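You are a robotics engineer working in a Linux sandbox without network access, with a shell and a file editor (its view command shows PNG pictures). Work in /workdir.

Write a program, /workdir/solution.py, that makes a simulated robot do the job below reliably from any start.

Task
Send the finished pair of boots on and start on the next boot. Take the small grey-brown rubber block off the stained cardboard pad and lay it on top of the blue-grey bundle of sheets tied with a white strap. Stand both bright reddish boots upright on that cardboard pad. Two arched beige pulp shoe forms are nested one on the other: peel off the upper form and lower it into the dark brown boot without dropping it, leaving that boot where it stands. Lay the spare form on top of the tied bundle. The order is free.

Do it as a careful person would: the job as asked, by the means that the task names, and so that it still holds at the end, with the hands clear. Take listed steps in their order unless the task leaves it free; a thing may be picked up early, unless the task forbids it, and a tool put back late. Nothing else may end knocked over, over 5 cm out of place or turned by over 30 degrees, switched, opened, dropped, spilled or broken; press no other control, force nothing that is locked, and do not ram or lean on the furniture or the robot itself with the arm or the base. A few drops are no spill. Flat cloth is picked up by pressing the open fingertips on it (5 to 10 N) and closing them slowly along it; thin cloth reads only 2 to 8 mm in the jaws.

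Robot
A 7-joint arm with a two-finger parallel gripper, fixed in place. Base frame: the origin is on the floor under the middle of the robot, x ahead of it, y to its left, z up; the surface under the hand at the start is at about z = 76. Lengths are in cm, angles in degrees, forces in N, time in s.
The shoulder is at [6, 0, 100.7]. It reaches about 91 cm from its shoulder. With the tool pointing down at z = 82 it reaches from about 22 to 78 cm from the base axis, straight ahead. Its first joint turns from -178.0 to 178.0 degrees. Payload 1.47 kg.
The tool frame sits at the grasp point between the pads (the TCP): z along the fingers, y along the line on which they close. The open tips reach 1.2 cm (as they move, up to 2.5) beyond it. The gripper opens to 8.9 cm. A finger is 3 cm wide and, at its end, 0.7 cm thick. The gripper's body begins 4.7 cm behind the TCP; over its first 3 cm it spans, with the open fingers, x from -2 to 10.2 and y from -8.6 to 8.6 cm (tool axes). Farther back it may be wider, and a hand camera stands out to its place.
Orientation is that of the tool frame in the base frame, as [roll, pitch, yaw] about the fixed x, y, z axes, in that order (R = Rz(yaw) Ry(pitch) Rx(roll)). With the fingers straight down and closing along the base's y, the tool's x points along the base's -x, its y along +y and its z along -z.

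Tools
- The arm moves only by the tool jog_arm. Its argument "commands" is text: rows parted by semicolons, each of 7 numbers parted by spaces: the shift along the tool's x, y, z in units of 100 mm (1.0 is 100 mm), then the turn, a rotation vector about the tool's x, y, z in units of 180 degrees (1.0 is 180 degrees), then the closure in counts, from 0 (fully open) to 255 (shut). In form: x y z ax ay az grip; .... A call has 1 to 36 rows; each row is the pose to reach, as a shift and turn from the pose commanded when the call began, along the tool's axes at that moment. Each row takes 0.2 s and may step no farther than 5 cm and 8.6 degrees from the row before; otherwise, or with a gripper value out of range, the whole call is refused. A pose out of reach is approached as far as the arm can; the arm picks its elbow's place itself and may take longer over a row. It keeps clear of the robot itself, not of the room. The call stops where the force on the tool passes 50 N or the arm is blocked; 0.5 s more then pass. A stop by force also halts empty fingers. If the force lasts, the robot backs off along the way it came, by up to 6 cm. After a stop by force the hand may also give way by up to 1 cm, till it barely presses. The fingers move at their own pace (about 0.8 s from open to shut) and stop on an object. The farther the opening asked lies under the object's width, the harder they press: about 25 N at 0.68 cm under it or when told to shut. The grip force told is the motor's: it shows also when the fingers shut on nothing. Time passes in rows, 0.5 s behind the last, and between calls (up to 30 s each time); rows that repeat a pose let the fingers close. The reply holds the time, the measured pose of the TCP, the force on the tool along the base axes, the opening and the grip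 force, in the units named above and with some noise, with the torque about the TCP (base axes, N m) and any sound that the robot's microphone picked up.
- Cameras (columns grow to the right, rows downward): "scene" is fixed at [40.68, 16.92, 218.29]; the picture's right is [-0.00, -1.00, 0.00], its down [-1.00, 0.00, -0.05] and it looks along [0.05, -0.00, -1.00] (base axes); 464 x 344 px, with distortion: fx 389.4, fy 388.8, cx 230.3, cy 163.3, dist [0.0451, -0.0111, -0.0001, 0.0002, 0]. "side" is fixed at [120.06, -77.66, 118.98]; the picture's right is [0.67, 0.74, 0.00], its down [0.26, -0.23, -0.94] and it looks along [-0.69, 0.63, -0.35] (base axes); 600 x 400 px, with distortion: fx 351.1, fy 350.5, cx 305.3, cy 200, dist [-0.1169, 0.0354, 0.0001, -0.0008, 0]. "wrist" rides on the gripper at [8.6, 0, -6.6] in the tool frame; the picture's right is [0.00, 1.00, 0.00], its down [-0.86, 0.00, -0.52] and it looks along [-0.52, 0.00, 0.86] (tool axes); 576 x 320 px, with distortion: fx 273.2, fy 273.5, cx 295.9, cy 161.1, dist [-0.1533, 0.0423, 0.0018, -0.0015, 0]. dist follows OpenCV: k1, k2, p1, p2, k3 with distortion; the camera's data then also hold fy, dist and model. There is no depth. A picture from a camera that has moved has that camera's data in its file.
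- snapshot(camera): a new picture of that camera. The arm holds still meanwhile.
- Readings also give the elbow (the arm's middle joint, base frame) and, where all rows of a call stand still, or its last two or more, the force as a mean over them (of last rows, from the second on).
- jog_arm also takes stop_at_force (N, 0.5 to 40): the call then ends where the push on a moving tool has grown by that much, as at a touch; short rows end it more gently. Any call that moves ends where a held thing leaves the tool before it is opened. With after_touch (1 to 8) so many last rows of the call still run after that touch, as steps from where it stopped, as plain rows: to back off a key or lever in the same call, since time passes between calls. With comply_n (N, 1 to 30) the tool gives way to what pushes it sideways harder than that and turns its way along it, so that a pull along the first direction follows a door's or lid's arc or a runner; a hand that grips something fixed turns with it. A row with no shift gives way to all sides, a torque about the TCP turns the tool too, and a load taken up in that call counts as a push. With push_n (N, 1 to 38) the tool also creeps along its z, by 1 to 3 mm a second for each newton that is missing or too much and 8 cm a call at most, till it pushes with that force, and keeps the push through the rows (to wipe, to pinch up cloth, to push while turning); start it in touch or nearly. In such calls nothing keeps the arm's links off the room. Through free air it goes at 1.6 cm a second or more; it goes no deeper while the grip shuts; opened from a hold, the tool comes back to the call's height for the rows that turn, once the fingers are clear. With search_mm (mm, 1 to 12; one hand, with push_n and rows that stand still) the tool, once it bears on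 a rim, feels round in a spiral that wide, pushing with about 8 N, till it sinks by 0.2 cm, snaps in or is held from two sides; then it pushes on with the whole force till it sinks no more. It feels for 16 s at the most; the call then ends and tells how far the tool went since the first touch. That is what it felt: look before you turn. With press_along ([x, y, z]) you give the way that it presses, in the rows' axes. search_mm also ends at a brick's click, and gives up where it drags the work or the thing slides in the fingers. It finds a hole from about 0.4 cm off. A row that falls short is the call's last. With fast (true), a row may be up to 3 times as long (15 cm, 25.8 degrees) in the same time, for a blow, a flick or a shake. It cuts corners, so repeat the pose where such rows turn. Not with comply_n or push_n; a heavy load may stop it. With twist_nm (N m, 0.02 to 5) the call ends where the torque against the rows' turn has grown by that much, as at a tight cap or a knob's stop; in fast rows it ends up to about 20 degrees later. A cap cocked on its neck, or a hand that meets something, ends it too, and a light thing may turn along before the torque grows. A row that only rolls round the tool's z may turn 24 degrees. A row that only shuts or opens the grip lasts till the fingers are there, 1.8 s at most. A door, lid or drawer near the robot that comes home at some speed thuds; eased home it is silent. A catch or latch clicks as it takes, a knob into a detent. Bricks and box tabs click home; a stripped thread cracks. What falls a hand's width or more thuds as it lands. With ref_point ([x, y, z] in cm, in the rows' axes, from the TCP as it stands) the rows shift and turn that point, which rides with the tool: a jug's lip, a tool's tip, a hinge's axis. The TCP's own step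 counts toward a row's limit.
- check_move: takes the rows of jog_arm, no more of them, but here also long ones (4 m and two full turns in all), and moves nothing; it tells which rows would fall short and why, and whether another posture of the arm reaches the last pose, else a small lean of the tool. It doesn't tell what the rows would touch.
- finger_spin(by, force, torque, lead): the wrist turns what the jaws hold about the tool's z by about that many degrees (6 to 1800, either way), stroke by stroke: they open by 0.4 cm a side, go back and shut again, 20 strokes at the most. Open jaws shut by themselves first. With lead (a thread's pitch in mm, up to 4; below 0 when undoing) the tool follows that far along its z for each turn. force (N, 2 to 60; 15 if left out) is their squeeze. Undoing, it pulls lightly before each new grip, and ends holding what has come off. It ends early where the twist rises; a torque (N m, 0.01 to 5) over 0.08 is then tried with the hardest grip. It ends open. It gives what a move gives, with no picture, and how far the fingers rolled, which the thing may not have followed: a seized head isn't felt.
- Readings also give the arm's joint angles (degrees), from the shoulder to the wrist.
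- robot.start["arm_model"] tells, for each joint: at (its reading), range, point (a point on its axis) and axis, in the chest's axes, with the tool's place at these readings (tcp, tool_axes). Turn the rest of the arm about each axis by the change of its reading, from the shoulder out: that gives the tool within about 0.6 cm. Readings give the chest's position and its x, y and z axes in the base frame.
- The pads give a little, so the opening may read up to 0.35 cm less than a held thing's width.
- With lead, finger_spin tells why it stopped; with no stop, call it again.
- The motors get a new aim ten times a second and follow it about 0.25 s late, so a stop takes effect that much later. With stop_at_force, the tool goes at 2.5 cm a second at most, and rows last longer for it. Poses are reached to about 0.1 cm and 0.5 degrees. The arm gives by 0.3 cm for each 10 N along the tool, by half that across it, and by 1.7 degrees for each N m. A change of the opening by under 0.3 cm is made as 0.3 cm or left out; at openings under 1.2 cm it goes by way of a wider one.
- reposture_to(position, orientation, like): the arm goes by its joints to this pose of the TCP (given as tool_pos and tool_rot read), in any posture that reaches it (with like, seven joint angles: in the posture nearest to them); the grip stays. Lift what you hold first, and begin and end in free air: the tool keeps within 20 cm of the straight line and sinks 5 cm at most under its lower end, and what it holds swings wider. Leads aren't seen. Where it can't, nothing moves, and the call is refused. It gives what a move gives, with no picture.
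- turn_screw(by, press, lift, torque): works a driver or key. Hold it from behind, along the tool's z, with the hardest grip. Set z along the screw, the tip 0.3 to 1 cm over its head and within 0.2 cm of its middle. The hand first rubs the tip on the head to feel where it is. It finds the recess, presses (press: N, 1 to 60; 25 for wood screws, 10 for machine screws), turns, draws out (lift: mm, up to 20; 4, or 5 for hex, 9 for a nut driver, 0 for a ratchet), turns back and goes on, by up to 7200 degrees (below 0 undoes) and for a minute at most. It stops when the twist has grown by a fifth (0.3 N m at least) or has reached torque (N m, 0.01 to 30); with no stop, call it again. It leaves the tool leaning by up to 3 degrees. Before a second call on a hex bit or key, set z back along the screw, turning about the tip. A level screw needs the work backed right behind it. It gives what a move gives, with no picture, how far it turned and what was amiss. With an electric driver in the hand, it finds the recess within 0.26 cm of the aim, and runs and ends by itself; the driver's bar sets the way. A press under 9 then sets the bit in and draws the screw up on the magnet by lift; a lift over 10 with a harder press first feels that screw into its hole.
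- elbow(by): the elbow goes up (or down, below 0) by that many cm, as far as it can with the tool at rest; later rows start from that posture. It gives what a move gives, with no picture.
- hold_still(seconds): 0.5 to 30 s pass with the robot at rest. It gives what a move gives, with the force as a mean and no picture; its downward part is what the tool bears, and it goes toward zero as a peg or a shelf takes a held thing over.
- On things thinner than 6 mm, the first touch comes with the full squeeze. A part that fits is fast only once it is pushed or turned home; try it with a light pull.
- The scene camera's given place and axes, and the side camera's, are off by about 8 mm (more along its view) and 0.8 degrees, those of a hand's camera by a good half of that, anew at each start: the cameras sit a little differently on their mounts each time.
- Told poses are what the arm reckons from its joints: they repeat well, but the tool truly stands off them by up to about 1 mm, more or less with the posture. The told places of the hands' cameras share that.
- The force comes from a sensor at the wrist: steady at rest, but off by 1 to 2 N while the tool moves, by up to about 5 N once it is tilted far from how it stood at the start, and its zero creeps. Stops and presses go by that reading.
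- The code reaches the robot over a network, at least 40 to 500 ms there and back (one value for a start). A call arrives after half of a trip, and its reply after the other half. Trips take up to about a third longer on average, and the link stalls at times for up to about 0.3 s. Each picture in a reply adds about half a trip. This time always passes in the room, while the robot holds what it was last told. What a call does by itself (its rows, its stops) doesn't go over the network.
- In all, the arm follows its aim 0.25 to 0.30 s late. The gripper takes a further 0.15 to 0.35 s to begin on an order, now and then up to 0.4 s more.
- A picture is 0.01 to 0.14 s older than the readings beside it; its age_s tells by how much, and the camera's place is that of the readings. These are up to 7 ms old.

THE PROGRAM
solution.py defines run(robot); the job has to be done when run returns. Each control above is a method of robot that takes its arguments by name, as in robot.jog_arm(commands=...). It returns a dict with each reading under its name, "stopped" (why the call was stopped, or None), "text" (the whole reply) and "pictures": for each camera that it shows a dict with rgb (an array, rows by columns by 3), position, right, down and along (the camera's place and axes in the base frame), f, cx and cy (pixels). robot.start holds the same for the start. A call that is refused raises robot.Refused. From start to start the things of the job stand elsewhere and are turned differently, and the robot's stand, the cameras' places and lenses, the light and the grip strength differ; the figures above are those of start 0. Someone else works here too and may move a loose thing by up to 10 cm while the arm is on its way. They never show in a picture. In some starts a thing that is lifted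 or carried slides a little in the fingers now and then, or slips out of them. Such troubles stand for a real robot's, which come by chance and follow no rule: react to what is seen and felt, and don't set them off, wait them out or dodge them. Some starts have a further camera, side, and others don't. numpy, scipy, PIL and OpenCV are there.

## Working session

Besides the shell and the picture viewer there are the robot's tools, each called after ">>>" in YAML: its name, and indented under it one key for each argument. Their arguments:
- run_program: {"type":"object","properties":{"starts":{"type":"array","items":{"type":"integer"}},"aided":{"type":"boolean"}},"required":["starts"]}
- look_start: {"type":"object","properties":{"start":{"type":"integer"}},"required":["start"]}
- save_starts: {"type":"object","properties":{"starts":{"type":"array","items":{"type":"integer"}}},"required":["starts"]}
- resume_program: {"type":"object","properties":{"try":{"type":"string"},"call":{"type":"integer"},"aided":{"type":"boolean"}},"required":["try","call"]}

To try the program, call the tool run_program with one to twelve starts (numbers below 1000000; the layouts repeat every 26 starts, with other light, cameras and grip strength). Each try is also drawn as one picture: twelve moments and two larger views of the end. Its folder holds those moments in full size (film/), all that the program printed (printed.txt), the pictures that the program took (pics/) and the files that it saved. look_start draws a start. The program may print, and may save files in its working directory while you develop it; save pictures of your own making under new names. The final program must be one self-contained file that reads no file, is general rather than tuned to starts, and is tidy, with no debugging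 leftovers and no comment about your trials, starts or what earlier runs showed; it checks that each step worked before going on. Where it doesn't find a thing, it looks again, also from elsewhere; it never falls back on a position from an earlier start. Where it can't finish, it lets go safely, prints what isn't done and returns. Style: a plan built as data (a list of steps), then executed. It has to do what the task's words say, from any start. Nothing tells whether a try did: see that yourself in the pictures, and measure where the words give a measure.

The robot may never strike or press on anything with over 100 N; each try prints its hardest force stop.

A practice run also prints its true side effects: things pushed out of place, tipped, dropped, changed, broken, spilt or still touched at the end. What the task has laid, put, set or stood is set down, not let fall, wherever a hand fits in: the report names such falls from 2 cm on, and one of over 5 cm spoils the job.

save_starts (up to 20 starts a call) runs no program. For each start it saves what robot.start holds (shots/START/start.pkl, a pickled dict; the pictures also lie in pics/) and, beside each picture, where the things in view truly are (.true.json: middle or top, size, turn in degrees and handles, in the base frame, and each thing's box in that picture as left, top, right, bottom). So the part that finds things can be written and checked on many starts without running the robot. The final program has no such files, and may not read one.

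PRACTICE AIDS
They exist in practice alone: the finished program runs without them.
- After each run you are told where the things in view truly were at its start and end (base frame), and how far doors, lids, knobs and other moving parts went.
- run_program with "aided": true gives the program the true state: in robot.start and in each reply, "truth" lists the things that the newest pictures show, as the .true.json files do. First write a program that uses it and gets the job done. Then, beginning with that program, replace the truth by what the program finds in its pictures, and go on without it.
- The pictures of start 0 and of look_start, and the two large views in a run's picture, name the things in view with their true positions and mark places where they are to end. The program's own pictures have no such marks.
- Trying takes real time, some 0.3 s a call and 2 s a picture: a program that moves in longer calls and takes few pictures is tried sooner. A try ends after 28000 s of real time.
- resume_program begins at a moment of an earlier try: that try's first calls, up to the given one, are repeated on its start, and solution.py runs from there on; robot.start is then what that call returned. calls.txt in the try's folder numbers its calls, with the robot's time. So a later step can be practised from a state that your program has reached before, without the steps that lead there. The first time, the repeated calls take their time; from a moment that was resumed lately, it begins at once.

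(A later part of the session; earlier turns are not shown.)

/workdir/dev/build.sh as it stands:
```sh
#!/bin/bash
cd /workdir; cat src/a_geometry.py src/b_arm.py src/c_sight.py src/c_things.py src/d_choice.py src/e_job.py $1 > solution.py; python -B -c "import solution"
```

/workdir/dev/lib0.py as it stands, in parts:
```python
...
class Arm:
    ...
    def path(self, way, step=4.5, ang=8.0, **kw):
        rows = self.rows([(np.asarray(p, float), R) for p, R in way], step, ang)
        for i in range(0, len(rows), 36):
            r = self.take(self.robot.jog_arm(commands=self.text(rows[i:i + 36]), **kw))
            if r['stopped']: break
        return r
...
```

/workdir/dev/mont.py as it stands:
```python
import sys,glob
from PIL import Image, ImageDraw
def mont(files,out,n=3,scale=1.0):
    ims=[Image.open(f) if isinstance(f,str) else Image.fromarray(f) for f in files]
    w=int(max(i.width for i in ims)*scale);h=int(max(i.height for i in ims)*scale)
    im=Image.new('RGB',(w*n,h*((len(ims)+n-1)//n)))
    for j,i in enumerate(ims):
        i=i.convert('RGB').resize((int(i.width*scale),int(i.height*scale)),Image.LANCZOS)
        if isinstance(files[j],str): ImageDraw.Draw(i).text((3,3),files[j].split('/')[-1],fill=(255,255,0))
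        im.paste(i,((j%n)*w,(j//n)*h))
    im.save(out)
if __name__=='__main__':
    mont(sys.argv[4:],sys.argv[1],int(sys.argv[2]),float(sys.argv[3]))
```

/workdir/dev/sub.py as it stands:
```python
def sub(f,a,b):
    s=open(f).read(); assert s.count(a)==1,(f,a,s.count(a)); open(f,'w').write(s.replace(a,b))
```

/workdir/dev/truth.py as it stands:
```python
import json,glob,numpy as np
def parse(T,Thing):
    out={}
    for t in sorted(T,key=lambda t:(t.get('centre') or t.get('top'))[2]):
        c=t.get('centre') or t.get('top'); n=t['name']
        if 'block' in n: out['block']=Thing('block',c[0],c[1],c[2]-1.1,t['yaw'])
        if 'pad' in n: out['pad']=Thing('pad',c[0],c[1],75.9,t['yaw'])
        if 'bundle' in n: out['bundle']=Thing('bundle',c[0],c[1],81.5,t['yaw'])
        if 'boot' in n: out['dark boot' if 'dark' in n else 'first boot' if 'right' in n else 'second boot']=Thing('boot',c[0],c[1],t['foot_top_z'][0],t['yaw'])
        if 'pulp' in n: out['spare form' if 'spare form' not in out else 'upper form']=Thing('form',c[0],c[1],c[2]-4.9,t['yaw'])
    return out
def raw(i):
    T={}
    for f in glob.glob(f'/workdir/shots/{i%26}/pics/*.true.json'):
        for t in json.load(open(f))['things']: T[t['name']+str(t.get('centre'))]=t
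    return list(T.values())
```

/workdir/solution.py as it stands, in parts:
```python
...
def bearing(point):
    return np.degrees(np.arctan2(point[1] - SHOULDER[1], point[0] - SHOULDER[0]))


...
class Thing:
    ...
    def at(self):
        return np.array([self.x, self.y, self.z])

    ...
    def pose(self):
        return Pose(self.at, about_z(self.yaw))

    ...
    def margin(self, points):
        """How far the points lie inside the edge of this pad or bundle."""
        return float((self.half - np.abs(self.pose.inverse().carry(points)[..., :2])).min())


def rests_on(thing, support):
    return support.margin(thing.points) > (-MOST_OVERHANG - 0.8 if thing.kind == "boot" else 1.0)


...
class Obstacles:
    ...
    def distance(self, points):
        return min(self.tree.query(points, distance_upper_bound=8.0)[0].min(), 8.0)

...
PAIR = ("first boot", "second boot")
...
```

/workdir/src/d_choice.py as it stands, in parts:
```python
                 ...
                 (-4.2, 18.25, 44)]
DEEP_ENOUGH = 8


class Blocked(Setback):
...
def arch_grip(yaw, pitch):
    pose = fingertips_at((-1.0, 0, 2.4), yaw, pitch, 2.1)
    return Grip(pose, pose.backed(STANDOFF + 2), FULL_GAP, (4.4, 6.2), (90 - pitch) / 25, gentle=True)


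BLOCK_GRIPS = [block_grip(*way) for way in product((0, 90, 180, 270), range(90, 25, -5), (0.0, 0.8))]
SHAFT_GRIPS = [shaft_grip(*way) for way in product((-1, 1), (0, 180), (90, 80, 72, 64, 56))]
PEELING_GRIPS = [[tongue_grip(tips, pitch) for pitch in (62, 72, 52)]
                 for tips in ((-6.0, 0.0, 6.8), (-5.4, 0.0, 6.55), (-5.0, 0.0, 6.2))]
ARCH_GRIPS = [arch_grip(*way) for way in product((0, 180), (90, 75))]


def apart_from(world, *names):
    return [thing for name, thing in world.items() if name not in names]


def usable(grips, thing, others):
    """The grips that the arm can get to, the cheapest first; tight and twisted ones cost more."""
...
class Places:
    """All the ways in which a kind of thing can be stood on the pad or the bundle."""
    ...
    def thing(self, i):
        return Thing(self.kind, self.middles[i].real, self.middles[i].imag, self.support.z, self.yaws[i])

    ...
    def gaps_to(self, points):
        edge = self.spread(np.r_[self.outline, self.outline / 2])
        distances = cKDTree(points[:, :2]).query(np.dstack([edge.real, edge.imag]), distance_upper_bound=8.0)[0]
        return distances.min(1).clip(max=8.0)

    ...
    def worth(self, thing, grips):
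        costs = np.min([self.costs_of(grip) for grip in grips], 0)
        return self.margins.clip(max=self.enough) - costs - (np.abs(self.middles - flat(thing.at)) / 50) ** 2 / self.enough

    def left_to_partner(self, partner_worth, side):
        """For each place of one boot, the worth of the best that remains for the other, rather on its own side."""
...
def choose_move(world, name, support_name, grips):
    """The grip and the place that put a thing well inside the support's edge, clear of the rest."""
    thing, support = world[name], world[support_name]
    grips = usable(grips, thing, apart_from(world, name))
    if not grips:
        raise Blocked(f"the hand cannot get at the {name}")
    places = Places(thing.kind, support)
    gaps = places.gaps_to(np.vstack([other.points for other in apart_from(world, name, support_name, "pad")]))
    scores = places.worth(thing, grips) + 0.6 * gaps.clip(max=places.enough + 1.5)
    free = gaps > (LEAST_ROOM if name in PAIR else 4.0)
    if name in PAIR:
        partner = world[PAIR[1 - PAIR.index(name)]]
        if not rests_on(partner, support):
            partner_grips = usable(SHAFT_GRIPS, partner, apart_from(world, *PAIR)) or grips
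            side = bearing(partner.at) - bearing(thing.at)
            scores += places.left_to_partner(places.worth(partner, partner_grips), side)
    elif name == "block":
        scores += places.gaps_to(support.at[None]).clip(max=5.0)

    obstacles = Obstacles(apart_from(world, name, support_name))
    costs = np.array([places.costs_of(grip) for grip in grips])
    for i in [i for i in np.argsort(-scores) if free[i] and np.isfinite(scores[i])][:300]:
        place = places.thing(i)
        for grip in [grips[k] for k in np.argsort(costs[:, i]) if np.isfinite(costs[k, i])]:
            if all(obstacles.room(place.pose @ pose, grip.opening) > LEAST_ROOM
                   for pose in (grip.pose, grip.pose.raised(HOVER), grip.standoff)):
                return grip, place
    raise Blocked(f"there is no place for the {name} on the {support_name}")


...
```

```bash
cd /workdir; cat src/c_sight.py src/c_things.py
```

```text
# ---------------------------------------------------------------- pictures

FINGER_TINT, USUAL_BRIGHTNESS = np.array([0.955, 1.0, 1.012]), 112.0


def ramp(values, zero, one):
    return np.clip((values - zero) / (one - zero), 0, 1).astype(np.float32)


def colours_of(rgb):
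    """How much each pixel of a balanced picture looks like each of the colours that matter."""
    red, green, blue = np.moveaxis(np.log(cv2.GaussianBlur(rgb, (0, 0), 0.7) + 8), 2, 0)
    warmth, coolness = red - green, blue - green

    def like(its_warmth, its_coolness, within):
        return ramp(np.hypot(warmth - its_warmth, coolness - its_coolness), within, 0.4 * within)

    def brighter(channel, zero, one):
        return ramp(channel, np.log(zero + 8), np.log(one + 8))

    beige = ramp(warmth - coolness, 0.0, 0.13) * ramp(abs(warmth - 0.05), 0.13, 0.07)
    return {"black": brighter(np.maximum(red, green), 70, 20),
            "dusky": brighter(green, 105, 55),
            "white": brighter(red, 110, 160),
            "red": ramp(warmth, 0.05, 0.14) * ramp(coolness, -0.17, -0.09) * brighter(red, 25, 45),
            "bright red": ramp(rgb[..., 0] ** 2 - rgb[..., 1] ** 2, 0, 12000),
            "blue": like(-0.13, 0.21, 0.09),
            "grey": like(0.04, -0.04, 0.1) * brighter(green, 165, 135) * brighter(green, 25, 45),
            "beige": beige * brighter(green, 35, 65),
            "bright beige": beige * brighter(green, 55, 85)}


def finger(gap, side):
    """The corners of one finger in the tool frame."""
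    tip = 2.5 - 1.3 * (gap / FULL_GAP) ** 2.4
    corners = [(1.42, 0.74, -0.16), (1.36, 0.23, -0.15), (1.33, -0.02, -0.3), (1.54, 0.88, -5), (1.42, -0.04, -5)]
    return np.array([(edge * x, side * (gap / 2 + y), tip + z) for x, y, z in corners for edge in (-1, 1)])


def knuckle(gap, side):
    return grid([-1.8, 1.8], side * (gap / 2 + np.array([0.0, 2.0])), np.array([-0.9, -3.0]) - gap / 8)


def nudge(amounts):
    """A shift and a turn, given as six numbers."""
    return Pose(np.array(amounts[:3]), Rotation.from_rotvec(amounts[3:], degrees=True).as_matrix())


@dataclass(frozen=True, eq=False)
class View:
    """A picture of the hand's camera, with the pixels in which nothing is known to be in the way."""
    picture: dict
    hand: Pose
    pose: Pose
    colours: dict
    clear: np.ndarray

    def pixels(self, points):
        x, y, depth = np.moveaxis(self.pose.inverse().carry(points), -1, 0)
        x, y = x / depth.clip(1.0), y / depth.clip(1.0)
        k1, k2, p1, p2, k3 = self.picture["dist"]
        r2 = (x * x + y * y).clip(max=2.4)
        bend = 1 + r2 * (k1 + r2 * (k2 + r2 * k3)) + 2 * p1 * y + 2 * p2 * x
        return np.stack([self.picture["cx"] + self.picture["f"] * (x * bend + p2 * r2),
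                         self.picture["cy"] + self.picture["fy"] * (y * bend + p1 * r2)], -1).astype(np.float32)

    def cover(self, parts, grown=0):
        """The pixels that convex parts cover."""
        mask = np.zeros_like(self.clear)
        for part in parts:
            hull = cv2.convexHull(self.pixels(part).clip(-4000, 4000))
            cv2.fillConvexPoly(mask, (16 * hull).astype(np.int32), 1.0, shift=4)
        return cv2.dilate(mask, None, iterations=grown) if grown else mask

    def past(self, parts):
        return replace(self, clear=self.clear * (1 - self.cover(parts, 4)))

    def outline(self, parts, pose):
        """Points along the visible outline of a body, in its own frame, and the outward directions."""
        points, normals = [], []
        for part in parts:
            pixels = self.pixels(pose.carry(part))
            corners = cv2.convexHull(pixels, returnPoints=False)[:, 0]
            corners = np.r_[corners, corners[0]]
            sides = np.diff(pixels[corners], axis=0)
            lengths = np.r_[0, np.cumsum(np.linalg.norm(sides, axis=1))]
            side, share = np.divmod(np.interp(np.arange(0, min(lengths[-1], 3000), 4.0), lengths, range(len(corners))), 1)
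            side, share = side.astype(int), share[:, None]
            points.append((1 - share) * part[corners[side]] + share * part[corners[side + 1]])
            normals.append(unit(sides[side, ::-1] * [1, -1]))
        points, normals = np.vstack(points), np.vstack(normals)
        pixels = self.pixels(pose.carry(points))
        shown = sample(self.clear, pixels) > 0.99
        if len(parts) > 1:
            shown &= sample(self.cover(map(pose.carry, parts)), pixels + 2.5 * normals) < 0.5
        return points[shown], normals[shown]

    def edges(self, colour, pixels, normals, reach):
        """How far out from each pixel the colour ends most sharply; nan where it does not."""
        steps = np.arange(-reach - 1.5, reach + 1.6, 0.25)
        across = pixels[:, None] + steps[:, None] * normals[:, None]
        profile, clear = sample(self.colours[colour], across), sample(self.clear, across) > 0.99
        drops = (profile[:, :-12] - profile[:, 12:]) * clear[:, :-12] * clear[:, 12:]
        best = np.argmax(ndimage.gaussian_filter1d(drops, 3.0) * (1 - 0.3 * np.abs(steps[6:-6]) / reach), 1)
        return np.where(drops[range(len(best)), best] > 0.2, steps[6:-6][best], np.nan)


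def sample(image, pixels):
    return ndimage.map_coordinates(image, [pixels[..., 1], pixels[..., 0]], order=1)


def align(views, parts, colour, pose, leeway, reaches):
    """Move a body until its outline lies on the edges of its colour.

    The leeway tells how far it is likely to be off along and about its own axes.
    Returns the pose, and the share of the visible outline that is then borne out.
    """
    amounts = np.zeros(6)

    def misses(amounts):
        moved = pose @ nudge(amounts * leeway)
        return np.concatenate([((view.pixels(moved.carry(points)) - targets) * normals).sum(1)
                               for view, points, normals, targets in matches])

    for reach in reaches:
        matches, moved = [], pose @ nudge(amounts * leeway)
        for view in views:
            points, normals = view.outline(parts, moved)
            pixels = view.pixels(moved.carry(points))
            matches.append((view, points, normals, pixels + view.edges(colour, pixels, normals, reach)[:, None] * normals))
        off = np.nan_to_num(misses(amounts))
        slopes = np.array([(np.nan_to_num(misses(amounts + 0.01 * axis)) - off) / 0.01 for axis in np.eye(6)])
        step = np.zeros(6)
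        for tolerance in reach / np.array([1, 2, 4, 4]):
            weighted = slopes / (1 + ((off + step @ slopes) / tolerance) ** 2)
            step = -np.linalg.solve(weighted @ slopes.T + reach * np.eye(6), weighted @ off + reach * amounts)
        amounts = amounts + step
    final = misses(amounts)
    return pose @ nudge(amounts * leeway), (np.abs(final) < 2.0).sum() / (len(final) + 4)


class Eyes:
    """The hand's camera, with its colours and its seat on the hand found from the look of the open fingers."""

    def __init__(self, pictures):
        stack = np.array([picture["rgb"] for picture in pictures], np.float32)
        self.gains, self.seat = USUAL_BRIGHTNESS / np.median(stack[..., 1]), STAY
        view = self.bare_view({**pictures[0], "rgb": stack.max(0)})
        fingers = [CAMERA.inverse().carry(finger(FULL_GAP, side)) for side in (-1, 1)]
        seen, _ = align([view], fingers, "dusky", view.pose, np.array([0.3, 0.3, 0.6, 0.1, 0.1, 0.5]), (30, 16, 8, 4, 3))
        self.seat = seen.inverse() @ view.pose
        tint = stack[:, cv2.erode(view.cover(map(seen.carry, fingers)), None, iterations=5) > 0].mean((0, 1))
        self.gains = self.gains * FINGER_TINT * tint[1] / tint

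    def bare_view(self, picture):
        axes = Rotation.from_matrix(np.column_stack([picture[way] for way in ("right", "down", "along")])).as_matrix()
        told = Pose(np.array(picture["position"], float), axes)
        rgb = (picture["rgb"] * self.gains).astype(np.float32)
        clear = np.pad(np.ones(np.subtract(rgb.shape[:2], 6), np.float32), 3)
        return View(picture, told @ CAMERA.inverse(), told @ self.seat, colours_of(rgb), clear)

    def view(self, picture, gap):
        view = self.bare_view(picture)
        return view.past([view.hand.carry(part(gap, side)) for part in (finger, knuckle) for side in (-1, 1)])


# ---------------------------------------------------------------- finding the things

PAIR = ("first boot", "second boot")
NESTING = 0.4
UNSEEN = 0.4
CLOSE_REACHES = (28, 20, 14, 10, 6, 4, 3, 3)


@dataclass(frozen=True, eq=False)
class Look:
    """Convex parts whose outline is the edge of a colour, and marks: points that show a colour, or lack it."""
    colour: str
    parts: list
    spacing: float
    least_fit: float
    marks: list


def frame(half, z, count):
    """Points along the sides of a level rectangle."""
    square = grid(np.linspace(-1, 1, count), np.linspace(-1, 1, count), [1])
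    return square[np.abs(square[:, :2]).max(1) == 1] * [*half, z]


def lacking(colour, points):
    """Marks for a colour that shows on neither side of a thing."""
    return [(points[side * points[:, 1] >= 0], colour, False) for side in (-1, 1)]


VAMP_TOP = np.vstack([VAMP[i][[6, 4, 8]] for i in (3, 2, 4, 5)])
FORM_TOP = np.vstack([FORM_ARCHES[i][[6, 4, 8]] for i in (3, 1, 2, 4, 5, 6)])
BLOCK_TOP = grid([0, -2.8, 2.8], [0, -1.5, 1.5], [2.0])
BLOCK_SIDES = np.vstack([frame(half, z, 2) for half in ((3.81, 2.07), (3.36, 2.52)) for z in (0.57, 1.63)])
SHEET = grid([0, -15, -7, 9, 19], [0, -11.5, 11.5], [0])
STRAP = grid([-19.0], np.arange(-12, 13, 4), [0])
LOOKS = {
    "boot": Look("black", [rim()], 1.2, 0.07,
                 [(VAMP_TOP, "red", True), (rim(0.75, 12)[4:9], "black", True), (rim(0.75, 12), "red", False),
                  (rim(1.35, 12), "black", False)]),
    "form": Look("beige", [np.vstack(pair) for pair in zip(FORM_ARCHES, FORM_ARCHES[1:])], 1.5, 0.2,
                 [(FORM_TOP, "beige", True), *lacking("beige", frame((10.5, 5.6), 3.5, 5))]),
    "block": Look("grey", [BLOCK_SIDES], 1.2, 0.2,
                  [(BLOCK_TOP, "grey", True), *lacking("grey", frame((5.4, 4.1), 1.0, 5))]),
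    "pad": Look("beige", [SHAPES["pad"]], 2.5, 0.2,
                [(frame(PAD_HALF - 2, 0, 7), "beige", True), *lacking("beige", frame(PAD_HALF + 2.5, 0, 7))]),
    "bundle": Look("blue", [grid([-17.9, 22.4], [-14, 14], [0])], 1.5, 0.2,
                   [(SHEET, "blue", True), (STRAP, "white", True), (frame((26, 17), 0, 7), "blue", False)]),
}


def shade(views, points, colour, shown=True, unseen=UNSEEN):
    """How well the points show a colour, or lack it, in the views that have them in sight."""
    total, weight = 0.01 * unseen, 0.01
    for view in views:
        pixels = view.pixels(points)
        clear, strength = sample(view.clear, pixels), sample(view.colours[colour], pixels)
        total, weight = total + clear * (strength if shown else 1 - strength), weight + clear
    return total / weight


def likeness(views, kind, places):
    """How well each place (x, y, z, yaw) bears the marks of a kind of thing."""
    scores = np.ones(len(places))
    for points, colour, shown in LOOKS[kind].marks:
        left = scores > 0.05
        turned = np.exp(1j * np.radians(places[left, 3:])) * flat(points)
        marks = places[left, None, :3] + np.dstack(np.broadcast_arrays(turned.real, turned.imag, points[:, 2]))
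        scores[left] *= shade(views, marks, colour, shown).mean(1)
    return scores


def best_matches(views, kind, places, tries, apart, reaches):
    """The things that stand at the likeliest of the places (x, y, z, yaw), each fitted to its outline."""
    look, origins, yaws = LOOKS[kind], places[:, :3], places[:, 3]
    scores, fits = likeness(views, kind, places), {}
    while tries and scores.max(initial=0) > 0.05:
        i, tries = scores.argmax(), tries - 1
        scores[(np.linalg.norm(origins - origins[i], axis=1) < apart) & (np.abs(wrap(yaws - yaws[i])) < 40)] = 0
        pose, borne_out = align(views, look.parts, look.colour, Pose(origins[i], about_z(yaws[i])),
                                np.array([2, 2, 0, 0, 0, 12]), reaches)
        place = np.r_[pose.at, angle_about(UP, heading(0), pose.axes[:, 0])]
        if borne_out > 0.55:
            fits[Thing(kind, *place)] = borne_out ** 2 * likeness(views, kind, place[None])[0]
    found = []
    for thing in sorted(fits, key=fits.get, reverse=True):
        if fits[thing] > look.least_fit and all(math.dist(thing.focus, other.focus) > 1.2 * thing.half[1] for other in found):
            found.append(thing)
    return found


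def search(views, kind, count=1, bundle=None):
    """Look all over the workplace for up to count things of a kind."""
    look = LOOKS[kind]
    spots = grid(np.arange(-50, 115, look.spacing), np.arange(-110, 110, look.spacing),
                 [BUNDLE_Z if kind == "bundle" else PAD_Z if kind in ("pad", "block") else LEDGE_Z])
    spots = spots[np.abs(np.linalg.norm((spots - SHOULDER)[:, :2], axis=1) - 62) < 47]
    if bundle:
        spots[(np.abs(bundle.pose.inverse().carry(spots)[:, :2]) < BUNDLE_HALF).all(1), 2] = BUNDLE_Z
    (first_mark, *_), colour, _ = look.marks[0]
    spots = spots[shade(views, spots + first_mark * UP, colour, unseen=float(kind == "pad")) > 0.4]
    places = np.vstack([np.c_[spots - about_z(yaw) @ (first_mark * [1, 1, 0]), np.full(len(spots), yaw)]
                        for yaw in range(0, 360, 12)])
    return best_matches(views, kind, places, 3 * count + 2, 4 * look.spacing, (14, 10, 6, 4, 3, 3))[:count]


def find_again(views, thing):
    """The thing as the views show it close to where it was, or None."""
    places = grid(np.arange(-3, 3.1, 0.5), np.arange(-3, 3.1, 0.5), [0], np.arange(-18, 19, 6)) + [*thing.at, thing.yaw]
    return next(iter(best_matches(views, thing.kind, places, 3, 1.2, CLOSE_REACHES)), None)


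def find_in_hand(view, kind, pose, fingertips):
    """The pose of a held thing that may have slid or swung between the fingers; as expected unless well seen."""
    look, pivot = LOOKS[kind], Pose(fingertips, view.hand.axes)
    seat = pivot.inverse() @ pose
    fits = [align([view], [seat.carry(part) for part in look.parts], look.colour, pivot @ nudge([0, 0, 0, 0, swing, 0]),
                  np.array([0.7, 0.1, 0.7, 1.2, 10, 1.2]), CLOSE_REACHES) for swing in (0, -7, 7, -18)]
    best, borne_out = max(fits, key=lambda fit: fit[1])
    return best @ seat if borne_out > 0.85 else pose


def bodies(things):
    """Convex parts that cover the things, a boot as its foot and its shaft."""
    halves = {"boot": [BOOT[BOOT[:, 2] < 11], BOOT[BOOT[:, 0] < 1.5]]}
    return [thing.pose.carry(part) for thing in things for part in halves.get(thing.kind, [SHAPES[thing.kind]])]


def holds_form(views, boot):
    """Whether a form's tongue shows in the boot's opening."""
    opening = np.vstack([rim(scale, round(60 * scale)) for scale in np.arange(0.1, 0.85, 0.1)])
    return shade(views, boot.pose.carry(opening), "bright beige", unseen=0).mean() > 0.03


def hides_toe(view, boot):
    """Whether the boot's instep shows in front of the held form, as it does once that is in the shaft."""
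    return shade([view], boot.pose.carry(np.vstack([VAMP[0][4:9], VAMP[1][4:9]])), "red", unseen=0).mean() > 0.3


def form_inside(boot):
    return Thing("form", *boot.pose.carry([-2.0, 0.0, 5.0]), boot.yaw)


def redness(views, boot):
    vamp = boot.pose.carry(np.vstack(VAMP))
    return max(np.percentile(shade([view], vamp, "bright red", unseen=0), 88) for view in views)


def find_things(views, known):
    """The things of the job that the views show, by name."""
    boots = sorted(search(views, "boot", 3), key=lambda boot: redness(views, boot))
    beside = [view.past(bodies(boots)) for view in views]
    world = {thing.kind: thing for thing in search(beside, "pad") + search(beside, "bundle")}
    world.update(zip(["block"], search(beside, "block", 1, world.get("bundle"))))
    if len(boots) == 3 or boots and redness(views, boots[0]) < 0.36:
        world["dark boot"] = boots.pop(0)
    if pad := world.get("pad"):
        boots.sort(key=lambda boot: (not rests_on(boot, pad), abs(bearing(boot.at) - bearing(pad.at))))
    world.update(zip(PAIR, boots))

    forms = search(beside, "form", 2, world.get("bundle"))
    if "spare form" in known:
        forms.sort(key=lambda form: math.dist(form.at, known["spare form"].at))
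    if "dark boot" in world and holds_form(views, world["dark boot"]):
        world["upper form"] = form_inside(world["dark boot"])
    elif forms:
        world["upper form"] = forms[1] if len(forms) == 2 else replace(forms[0], z=forms[0].z + NESTING)
    world.update(zip(["spare form"], forms))
    return world


def nested(world):
    return {"upper form", "spare form"} <= set(world) and math.dist(world["upper form"].at, world["spare form"].at) < 4
```

```bash
cd /workdir; cat dev/t.py dev/sub.py; ls runs | tail -5; ls runs/* | tail -30; cat shots/21/*scene*.true.json | head -80
```

```text
import sys,time; sys.path[:0]=['dev']
for f in ('a_geometry','b_arm','d_choice'): exec(open(f'src/{f}.py').read())
import truth
from mont import mont
ims=[]
for i in range(26):
    W=truth.parse(truth.raw(i),Thing); t0=time.time(); s='%2d '%i
    if abs(bearing(W['first boot'].at)-bearing(W['pad'].at))>abs(bearing(W['second boot'].at)-bearing(W['pad'].at)): W['first boot'],W['second boot']=W['second boot'],W['first boot']
    W.pop('upper form',None)
    im=np.full((340,240,3),255,np.uint8)
    def draw(t,c): cv2.polylines(im,[np.int32(cv2.convexHull(np.float32(t.points[:,:2]*[1.8,-1.8]+[40,160])))],True,c,1,cv2.LINE_AA)
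    for t in W.values(): draw(t,(120,120,120))
    todo=[('block','bundle',BLOCK_GRIPS),('first boot','pad',SHAFT_GRIPS),('second boot','pad',SHAFT_GRIPS),('spare form','bundle',ARCH_GRIPS)]
    while todo:
        for st in todo:
            try: g,p=choose_move(W,*st)
            except Blocked as e: continue
            a=(W[st[0]].pose@g.pose).raised(3); b=(p.pose@g.pose).raised(3); O=Obstacles(apart_from(W,st[0])); load=g.pose.inverse().carry(SHAPES[p.kind])
            try:
                R=route(a,b,O,g.holding_gaps[1],load,4.5); rs='h%.0f c%.1f'%(max(r.at[2] for r in R)-a.at[2]+3,min(O.room(r,g.holding_gaps[1],load) for r in R))
                cv2.polylines(im,[np.int32([r.at[:2]*[1.8,-1.8]+[40,160] for r in R])],False,(0,0,255))
            except Setback: rs='NOROUTE'
            W[st[0]]=p; draw(p,(255,0,0)); todo.remove(st); s+='| %s m%.1f p%.0f %s '%(st[0][:3],W[st[1]].margin(p.points),np.degrees(np.arcsin(-g.pose.axes[2,2])),rs); break
        else: s+='STUCK'; break
    print(s,'gap %.1f'%Obstacles([W['first boot']]).distance(W['second boot'].points),'%.1fs'%(time.time()-t0)); cv2.putText(im,str(i),(5,15),0,.5,(0,0,0)); ims.append(im)
mont(ims,'dev/m.png',9,0.9)
def sub(f,a,b):
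    s=open(f).read(); assert s.count(a)==1,(f,a,s.count(a)); open(f,'w').write(s.replace(a,b))
042_start7814
043_start20
043_start21
043_start22
043_start23

runs/043_start21:
calls.txt
film
film.png
log.txt
myshots.pkl
pics
printed.txt
solution.py

runs/043_start22:
calls.txt
film
film.png
log.txt
myshots.pkl
pics
printed.txt
solution.py

runs/043_start23:
calls.txt
film
film.png
log.txt
myshots.pkl
pics
printed.txt
solution.pycat: 'shots/21/*scene*.true.json': No such file or directory
```

```bash
cd /workdir; cat dev/truth.py; python - <<'E'
import sys; sys.path[:0]=['dev']
import solution as S, truth, numpy as np
for i in range(26):
    W=truth.parse(truth.raw(i),S.Thing)
    print(i,' | '.join('%s %.0f,%.0f y%.0f r%.0f'%(k[:5],t.x,t.y,t.yaw,np.hypot(t.x-6,t.y)) for k,t in W.items() if k!='upper form'))
E
```

```text
import json,glob,numpy as np
def parse(T,Thing):
    out={}
    for t in sorted(T,key=lambda t:(t.get('centre') or t.get('top'))[2]):
        c=t.get('centre') or t.get('top'); n=t['name']
        if 'block' in n: out['block']=Thing('block',c[0],c[1],c[2]-1.1,t['yaw'])
        if 'pad' in n: out['pad']=Thing('pad',c[0],c[1],75.9,t['yaw'])
        if 'bundle' in n: out['bundle']=Thing('bundle',c[0],c[1],81.5,t['yaw'])
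        if 'boot' in n: out['dark boot' if 'dark' in n else 'first boot' if 'right' in n else 'second boot']=Thing('boot',c[0],c[1],t['foot_top_z'][0],t['yaw'])
        if 'pulp' in n: out['spare form' if 'spare form' not in out else 'upper form']=Thing('form',c[0],c[1],c[2]-4.9,t['yaw'])
    return out
def raw(i):
    T={}
    for f in glob.glob(f'/workdir/shots/{i%26}/pics/*.true.json'):
        for t in json.load(open(f))['things']: T[t['name']+str(t.get('centre'))]=t
    return list(T.values())
0 pad 76,-17 y78 r72 | block 78,-30 y78 r78 | spare 36,-41 y10 r51 | bundl 38,59 y107 r67 | first 38,-26 y-23 r42 | dark  38,16 y43 r36 | secon 40,-17 y-16 r38
1 pad 49,-55 y41 r70 | block 43,-67 y41 r76 | spare 3,-47 y-35 r47 | bundl 71,18 y-140 r68 | first 16,-39 y-68 r40 | dark  37,-18 y-70 r35 | secon 24,-34 y-61 r38
2 pad 48,-56 y42 r70 | block 43,-68 y42 r77 | spare 10,-40 y-35 r40 | bundl 72,25 y3 r70 | first 23,-32 y-68 r36 | dark  48,-6 y137 r42 | secon 31,-26 y-61 r36
3 pad 75,-5 y-90 r69 | block 70,7 y-90 r64 | spare 46,-26 y10 r48 | bundl 46,60 y86 r73 | first 48,-11 y-23 r44 | dark  48,16 y10 r45 | secon 50,-2 y-16 r45
4 pad 69,-8 y95 r64 | block 75,-20 y95 r72 | spare 36,-31 y10 r43 | bundl 37,55 y73 r63 | first 38,-16 y-23 r36 | dark  38,11 y10 r34 | secon 40,-7 y-15 r35
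5 pad 76,-35 y67 r78 | block 76,-48 y67 r85 | spare 31,-56 y10 r61 | bundl 32,29 y-129 r39 | first 33,-41 y-23 r50 | dark  33,-14 y10 r30 | secon 36,-32 y-16 r43
6 pad 65,53 y143 r79 | block 77,50 y143 r87 | spare 58,-0 y55 r52 | bundl 2,57 y-38 r57 | first 49,12 y22 r45 | dark  26,36 y-132 r41 | secon 44,20 y29 r43
7 pad 41,-73 y-157 r81 | block 50,-64 y-157 r77 | spare 3,-54 y-35 r54 | bundl 64,5 y-2 r58 | first 16,-46 y-68 r47 | dark  35,-27 y-49 r40 | secon 24,-41 y-61 r44
8 pad 60,-47 y51 r72 | block 56,-59 y51 r78 | spare 3,-47 y-35 r47 | bundl 67,13 y-116 r62 | first 16,-39 y-68 r40 | dark  35,-19 y-35 r34 | secon 24,-34 y-61 r38
9 pad 55,-69 y-121 r85 | block 57,-56 y-121 r76 | spare -0,-58 y-35 r58 | bundl 57,2 y-125 r51 | first 12,-49 y-68 r50 | dark  31,-30 y-35 r39 | secon 20,-44 y-61 r46
10 pad 45,-62 y66 r73 | block 44,-75 y66 r85 | spare 10,-40 y-35 r40 | bundl 77,22 y106 r74 | first 23,-32 y-68 r36 | dark  46,-4 y138 r41 | secon 31,-26 y-61 r36
11 pad 79,-16 y95 r75 | block 85,-28 y95 r84 | spare 36,-41 y10 r51 | bundl 36,52 y-46 r60 | first 38,-26 y-23 r42 | dark  37,8 y-92 r32 | secon 40,-17 y-16 r38
12 pad 60,54 y-47 r76 | block 48,59 y-47 r73 | spare 54,3 y55 r48 | bundl 1,57 y-47 r57 | first 46,16 y22 r43 | dark  26,35 y55 r40 | secon 41,24 y29 r42
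13 pad 86,-3 y97 r80 | block 92,-14 y97 r87 | spare 41,-26 y10 r43 | bundl 40,57 y65 r66 | first 43,-11 y-23 r39 | dark  43,16 y10 r40 | secon 46,-2 y-18 r40
14 pad 47,-66 y28 r78 | block 39,-76 y28 r83 | spare 10,-40 y-35 r40 | bundl 63,13 y-134 r58 | first 23,-32 y-68 r36 | dark  42,-12 y142 r38 | secon 31,-26 y-61 r36
15 pad 81,-12 y78 r76 | block 83,-24 y78 r81 | spare 41,-41 y10 r54 | bundl 42,51 y-35 r62 | first 43,-26 y-23 r46 | dark  45,8 y55 r40 | secon 46,-17 y-16 r43
16 pad 85,-6 y-113 r79 | block 85,8 y-113 r80 | spare 41,-36 y10 r50 | bundl 38,59 y-56 r67 | first 43,-21 y-23 r43 | dark  43,6 y10 r37 | secon 46,-12 y-16 r41
17 pad 73,-14 y-102 r69 | block 71,-1 y-102 r65 | spare 36,-31 y10 r43 | bundl 32,60 y64 r65 | first 38,-16 y-23 r36 | dark  39,14 y-157 r35 | secon 41,-7 y-18 r35
18 pad 84,-18 y-79 r80 | block 76,-8 y-79 r71 | spare 41,-41 y10 r54 | bundl 39,50 y118 r60 | first 43,-26 y-23 r46 | dark  43,1 y10 r37 | secon 46,-17 y-16 r43
19 pad 80,-22 y-119 r77 | block 81,-9 y-119 r76 | spare 36,-46 y10 r55 | bundl 34,41 y131 r50 | first 38,-31 y-23 r45 | dark  39,-5 y16 r33 | secon 40,-22 y-16 r41
20 pad 69,42 y126 r76 | block 80,36 y126 r82 | spare 54,3 y55 r48 | bundl -0,59 y-51 r59 | first 46,16 y22 r43 | dark  26,35 y55 r40 | secon 41,24 y29 r42
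21 pad 37,-74 y-169 r81 | block 48,-67 y-169 r80 | spare 3,-47 y-35 r47 | bundl 75,24 y49 r73 | first 16,-39 y-68 r40 | dark  35,-19 y-35 r34 | secon 24,-34 y-61 r38
22 pad 75,-15 y-90 r71 | block 70,-3 y-90 r64 | spare 46,-36 y10 r54 | bundl 43,56 y31 r67 | first 48,-21 y-23 r47 | dark  48,6 y10 r42 | secon 50,-12 y-16 r46
23 pad 53,-55 y68 r73 | block 53,-68 y68 r83 | spare 10,-40 y-35 r40 | bundl 78,21 y76 r75 | first 23,-32 y-68 r36 | dark  42,-12 y-35 r38 | secon 31,-26 y-61 r36
24 pad 52,-72 y-127 r86 | block 56,-60 y-127 r77 | spare 10,-54 y-35 r54 | bundl 69,9 y26 r63 | first 23,-46 y-68 r49 | dark  42,-26 y-35 r44 | secon 31,-41 y-61 r48
25 pad 83,-24 y-100 r81 | block 80,-11 y-100 r75 | spare 36,-41 y10 r51 | bundl 37,54 y119 r62 | first 38,-26 y-23 r42 | dark  34,7 y-61 r29 | secon 40,-17 y-16 r38
```

View /workdir/runs/043_start21/film.png

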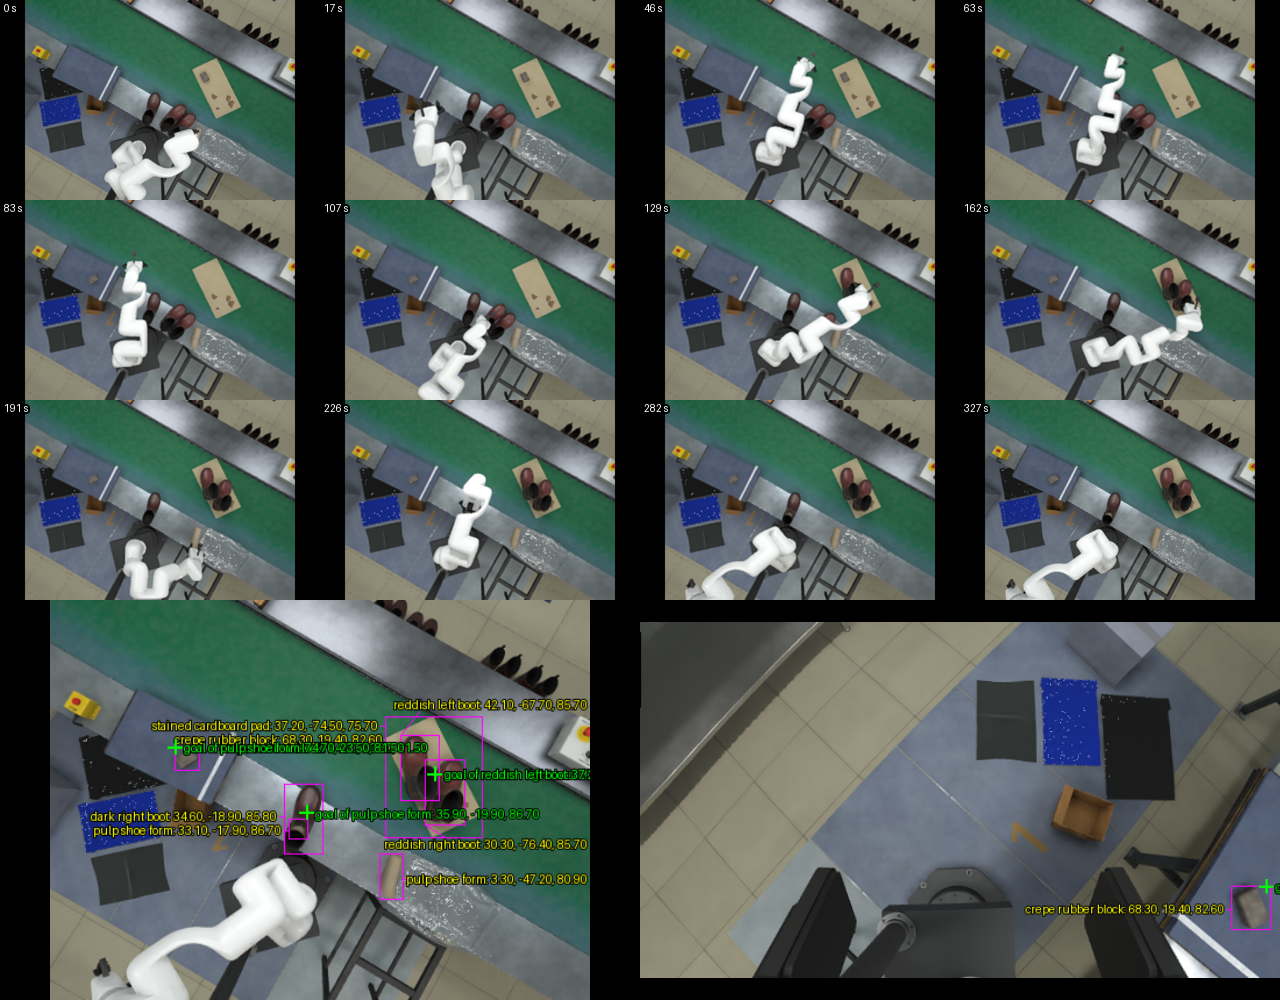

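```bash
cd /workdir; python - <<'E'
import sys; sys.path[:0]=['dev']
import truth
for t in truth.raw(21): print(t)
E
cat runs/043_start21/printed.txt; grep -n '#grip' runs/043_start2*/log.txt
```

```text
{'name': 'crepe rubber block', 'centre': [48.2, -67.4, 77.0], 'size': [7.8, 5.2, 2.2], 'yaw': -169.0, 'tilt': 0, 'foot_top_z': [75.9, 78.1], 'box': [301, 123, 317, 142]}
{'name': 'tied sheet bundle', 'top': [74.7, 23.5, 81.5], 'size': [40.0, 28.0], 'yaw': 49.0}
{'name': 'reddish right boot', 'centre': [15.6, -38.7, 85.8], 'size': [26.9, 10.3, 19.7], 'yaw': -68.0, 'tilt': 0, 'foot_top_z': [76.0, 95.7], 'box': [244, 193, 294, 236]}
{'name': 'stained cardboard pad', 'centre': [37.2, -74.5, 75.7], 'size': [45.0, 22.5, 0.4], 'yaw': -169.0, 'tilt': 0, 'foot_top_z': [75.5, 75.9], 'box': [288, 100, 371, 204]}
{'name': 'reddish left boot', 'centre': [23.8, -33.5, 85.9], 'size': [26.9, 10.3, 19.7], 'yaw': -61.0, 'tilt': 0, 'foot_top_z': [76.0, 95.7], 'box': [231, 178, 278, 227]}
{'name': 'pulp shoe form', 'centre': [3.3, -47.2, 81.3], 'size': [15.5, 6.9, 10.0], 'yaw': -35.0, 'tilt': 3, 'foot_top_z': [75.8, 86.7], 'box': [291, 218, 304, 257]}
{'name': 'dark right boot', 'centre': [34.6, -18.9, 85.8], 'size': [26.9, 10.3, 19.7], 'yaw': -35.0, 'tilt': 0, 'foot_top_z': [76.0, 95.7], 'box': [201, 158, 234, 218]}
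{'name': 'pulp shoe form', 'centre': [3.3, -47.2, 80.9], 'size': [15.5, 6.9, 10.0], 'yaw': -35.0, 'tilt': 3, 'foot_top_z': [75.4, 86.3]}
!GRIP 31 block [-0.  -0.2  0.6 11.3 -0.   0.2]
Putting off 'lay the spare form on the bundle': there is no place for the spare form on the bundle.
Putting off 'lay the spare form on the bundle': there is no place for the spare form on the bundle.
Putting off 'lay the spare form on the bundle': there is no place for the spare form on the bundle.
Not done: lay the spare form on the bundle.
runs/043_start20/log.txt:41:#grip block [ 0.02 -0.02  0.35 15.51 -0.23 -0.04]
runs/043_start20/log.txt:65:#grip first boot [-0.01  0.    0.17 -0.04 -0.45  0.08]
runs/043_start20/log.txt:87:#grip second boot [ 0.03 -0.14 -0.09 -2.56 -0.24  1.03]
runs/043_start20/log.txt:114:#grip upper form [ 0.24  0.    0.16  0.22 -1.68  0.39]
runs/043_start20/log.txt:129:#grip upper form [-0.27  0.   -0.34  0.37  1.54 -0.05]
runs/043_start20/log.txt:172:#grip spare form [ 0.  0. -0. -0. -0.  0.]
runs/043_start21/log.txt:41:#grip block [-1.000e-02 -2.300e-01  6.400e-01  1.133e+01 -2.000e-02  1.900e-01]
runs/043_start21/log.txt:66:#grip first boot [ 0.1  -0.03  0.27 -0.22  0.23  0.02]
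runs/043_start21/log.txt:90:#grip second boot [ 0.12  0.18 -0.02  2.44 -0.35 -0.97]
runs/043_start21/log.txt:118:#grip upper form [ 0.22 -0.02  0.19  0.46 -1.02  0.97]
runs/043_start21/log.txt:133:#grip upper form [-0.19  0.01 -0.29 -0.01  0.96  0.16]
runs/043_start22/log.txt:40:#grip block [ 0.26 -0.02  0.42 -0.35  6.43  0.83]
runs/043_start22/log.txt:62:#grip first boot [ 0.18  0.    0.22 -0.   -0.07 -0.06]
runs/043_start22/log.txt:83:#grip second boot [-0.04 -0.12  0.03 -2.36 -0.45  1.03]
runs/043_start22/log.txt:112:#grip upper form [ 0.03 -0.01  0.2  -0.29 -0.29  0.73]
runs/043_start22/log.txt:128:#grip upper form [-0.16  0.03 -0.29  0.04  1.17  0.21]
runs/043_start22/log.txt:167:#grip spare form [-0.11 -0.04  0.39  0.43 -2.44  1.17]
runs/043_start23/log.txt:44:#grip block [-1.000e-02 -1.000e-02  3.000e-02  2.767e+01  1.200e-01 -2.200e-01]
runs/043_start23/log.txt:68:#grip first boot [ 0.11  0.06  0.15  0.06 -0.88 -0.79]
runs/043_start23/log.txt:90:#grip second boot [ 0.18 -0.06  0.12 -0.68 -1.23  0.7 ]
runs/043_start23/log.txt:117:#grip upper form [-0.04 -0.02 -0.01 -0.4  -0.94  0.78]
runs/043_start23/log.txt:133:#grip upper form [-0.03 -0.03 -0.02 -0.66 -0.09  0.28]
runs/043_start23/log.txt:172:#grip spare form [-0.14 -0.01  0.47  0.04 -2.72  0.43]
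```

```bash
cd /workdir; python - <<'E'
import sys; sys.path[:0]=['dev']
from sub import sub
f='src/d_choice.py'
sub(f,'''ARCH_GRIPS = [arch_grip(*way) for way in product((0, 180), (90, 75))]
''','''FORM_GRIPS = ([arch_grip(*way) for way in product((0, 180), (90, 75))]
              + [replace(grip, cost=grip.cost + 3) for grip in PEELING_GRIPS[1]])
''')
sub(f,'''    if name in PAIR:
        partner = world[PAIR[1 - PAIR.index(name)]]
        if not rests_on(partner, support):
            partner_grips = usable(SHAFT_GRIPS, partner, apart_from(world, *PAIR)) or grips
            side = bearing(partner.at) - bearing(thing.at)
            scores += places.left_to_partner(places.worth(partner, partner_grips), side)
    elif name == "block":
        scores += places.gaps_to(support.at[None]).clip(max=5.0)
''','''    partner = world.get(SHARES_WITH.get(name))
    if partner and not rests_on(partner, support):
        if name in PAIR:
            partner_grips = usable(SHAFT_GRIPS, partner, apart_from(world, *PAIR)) or grips
            side = bearing(partner.at) - bearing(thing.at)
            scores += places.left_to_partner(places.worth(partner, partner_grips), side)
        else:
            its_places = Places(partner.kind, support)
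            kept_free = its_places.thing(its_places.worth(partner, FORM_GRIPS).argmax())
            scores += 0.8 * places.gaps_to(kept_free.points).clip(max=5.0)
''')
sub(f,'''DEEP_ENOUGH = 8
''','''DEEP_ENOUGH = 8
SHARES_WITH = {"first boot": "second boot", "second boot": "first boot", "block": "spare form"}
''')
sub('src/e_job.py','ARCH_GRIPS','FORM_GRIPS')
E
dev/build.sh
cat > dev/t4.py <<'E'
import sys,time; sys.path[:0]=['dev','.']
from solution import *
import truth
rng=np.random.default_rng(int(sys.argv[1]))
for i in range(26):
  s='%2d '%i
  for rep in range(3):
    W=truth.parse(truth.raw(i),Thing); W.pop('upper form',None)
    W={k:replace(t,x=t.x+rng.normal()*.7,y=t.y+rng.normal()*.7,yaw=t.yaw+rng.normal()*2) for k,t in W.items()}
    for st in [('block','bundle',BLOCK_GRIPS),('spare form','bundle',FORM_GRIPS)]:
        if st[0]!='block': [W.pop(n) for n in PAIR]
        try: g,p=choose_move(W,*st)
        except Blocked as e: s+='| BLOCKED '+str(e); continue
        W[st[0]]=p; s+='| %s m%.1f p%.0f o%.1f'%(st[0][:3],W[st[1]].margin(p.points),np.degrees(np.arcsin(-g.pose.axes[2,2])),g.opening)
    s+=' g%.1f  '%Obstacles([W['block']]).distance(W['spare form'].points)
  print(s)
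E
python dev/t4.py 0
```

```text
 0 | blo m7.3 p75 o8.9| spa m6.2 p90 o8.9 g7.9  | blo m7.3 p70 o8.9| spa m6.2 p90 o8.9 g7.9  | blo m7.3 p75 o8.9| spa m6.2 p90 o8.9 g7.9  
 1 | blo m7.4 p65 o8.9| spa m6.9 p90 o8.9 g7.2  | blo m7.4 p70 o8.9| spa m6.9 p90 o8.9 g7.2  | blo m7.4 p65 o8.9| spa m6.9 p90 o8.9 g7.2  
 2 | blo m7.4 p60 o8.9| spa m6.9 p90 o8.9 g7.2  | blo m7.4 p65 o8.9| spa m6.9 p90 o8.9 g7.2  | blo m7.4 p65 o8.9| spa m6.9 p90 o8.9 g7.2  
 3 | blo m7.4 p65 o8.0| spa m6.2 p90 o8.9 g8.0  | blo m7.6 p40 o8.0| spa m6.2 p90 o8.9 g8.0  | blo m7.4 p65 o8.0| spa m6.2 p90 o8.9 g8.0  
 4 | blo m7.4 p80 o8.9| spa m6.9 p90 o8.9 g7.2  | blo m7.4 p80 o8.9| spa m6.9 p90 o8.9 g7.2  | blo m7.4 p80 o8.9| spa m6.9 p90 o8.9 g7.2  
 5 | blo m7.4 p55 o8.9| spa m6.9 p90 o8.9 g7.2  | blo m7.4 p55 o8.9| spa m6.2 p90 o8.9 g8.0  | blo m7.4 p60 o8.9| spa m6.2 p90 o8.9 g8.0  
 6 | blo m7.3 p45 o8.9| spa m6.2 p90 o8.9 g7.9  | blo m7.3 p45 o8.9| spa m6.2 p90 o8.9 g7.9  | blo m7.3 p30 o8.9| spa m6.2 p90 o8.9 g7.9  
 7 | blo m7.4 p75 o8.9| spa m6.9 p90 o8.9 g7.2  | blo m7.4 p75 o8.9| spa m6.9 p90 o8.9 g7.2  | blo m7.4 p75 o8.9| spa m6.9 p90 o8.9 g7.2  
 8 | blo m7.3 p75 o8.9| spa m6.2 p90 o8.9 g7.9  | blo m7.3 p75 o8.9| spa m6.2 p90 o8.9 g7.9  | blo m7.3 p75 o8.9| spa m6.2 p90 o8.9 g7.9  
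 9 | blo m7.3 p75 o8.9| spa m6.2 p90 o8.9 g7.9  | blo m7.3 p80 o8.9| spa m6.2 p90 o8.9 g7.9  | blo m7.3 p75 o8.9| spa m6.2 p90 o8.9 g7.9  
10 | blo m7.4 p40 o8.9| spa m6.2 p75 o8.9 g8.0  | blo m7.4 p30 o8.9| spa m6.2 p75 o8.9 g8.0  | blo m7.4 p35 o8.9| spa m6.2 p75 o8.9 g8.0  
11 | blo m7.3 p55 o8.9| spa m6.2 p90 o8.9 g7.9  | blo m7.3 p50 o8.9| spa m6.2 p90 o8.9 g7.9  | blo m7.3 p55 o8.9| spa m6.2 p90 o8.9 g7.9  
12 | blo m7.4 p85 o8.9| spa m6.9 p90 o8.9 g7.2  | blo m7.4 p85 o8.0| spa m6.9 p90 o8.9 g7.2  | blo m7.4 p85 o8.9| spa m6.9 p90 o8.9 g7.2  
13 | blo m7.4 p40 o8.9| spa m6.9 p90 o8.9 g7.2  | blo m7.4 p30 o8.9| spa m6.9 p90 o8.9 g7.2  | blo m7.4 p30 o8.9| spa m6.9 p90 o8.9 g7.2  
14 | blo m7.4 p60 o8.9| spa m6.9 p90 o8.9 g7.2  | blo m7.4 p60 o8.9| spa m6.9 p90 o8.9 g7.2  | blo m7.4 p60 o8.9| spa m6.9 p90 o8.9 g7.2  
15 | blo m7.4 p70 o8.9| spa m6.2 p90 o8.9 g8.0  | blo m7.4 p65 o8.9| spa m6.2 p90 o8.9 g8.0  | blo m7.4 p65 o8.9| spa m6.2 p90 o8.9 g8.0  
16 | blo m7.3 p65 o8.9| spa m6.2 p90 o8.9 g7.9  | blo m7.3 p70 o8.9| spa m6.2 p90 o8.9 g7.9  | blo m7.3 p70 o8.9| spa m6.2 p90 o8.9 g7.9  
17 | blo m7.4 p75 o8.9| spa m6.9 p90 o8.9 g7.2  | blo m7.4 p75 o8.9| spa m6.9 p90 o8.9 g7.2  | blo m7.4 p75 o8.9| spa m6.9 p90 o8.9 g7.2  
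18 | blo m7.8 p85 o8.0| spa m6.2 p90 o8.9 g8.0  | blo m7.8 p85 o8.0| spa m6.2 p90 o8.9 g8.0  | blo m7.8 p85 o8.0| spa m6.2 p90 o8.9 g8.0  
19 | blo m7.3 p60 o8.0| spa m6.2 p90 o8.9 g8.0  | blo m5.4 p65 o8.0| spa m6.9 p90 o8.9 g8.0  | blo m6.5 p65 o8.0| spa m6.2 p90 o8.9 g8.0  
20 | blo m7.4 p65 o8.9| spa m6.9 p90 o8.9 g7.2  | blo m7.4 p60 o8.9| spa m6.9 p90 o8.9 g7.2  | blo m7.4 p60 o8.9| spa m6.9 p90 o8.9 g7.2  
21 | blo m7.4 p55 o8.9| spa m6.9 p90 o8.9 g6.7  | blo m7.4 p55 o8.9| spa m6.9 p90 o8.9 g6.7  | blo m7.4 p50 o8.9| spa m6.9 p75 o8.9 g7.2  
22 | blo m7.3 p70 o8.0| spa m6.2 p90 o8.9 g8.0  | blo m7.3 p75 o8.0| spa m6.2 p90 o8.9 g8.0  | blo m7.4 p75 o8.9| spa m6.9 p90 o8.9 g7.2  
23 | blo m7.3 p50 o8.9| spa m6.2 p75 o8.9 g7.9  | blo m7.4 p50 o8.9| spa m5.5 p75 o8.9 g8.0  | blo m7.3 p40 o8.9| spa m6.2 p75 o8.9 g7.9  
24 | blo m7.4 p75 o8.9| spa m6.2 p90 o8.9 g8.0  | blo m6.5 p75 o8.9| spa m6.9 p90 o8.9 g8.0  | blo m6.5 p75 o8.9| spa m6.9 p90 o8.9 g8.0  
25 | blo m7.3 p80 o8.9| spa m6.2 p90 o8.9 g7.9  | blo m7.3 p80 o8.9| spa m6.2 p90 o8.9 g7.9  | blo m7.3 p75 o8.9| spa m6.2 p90 o8.9 g7.9  
```

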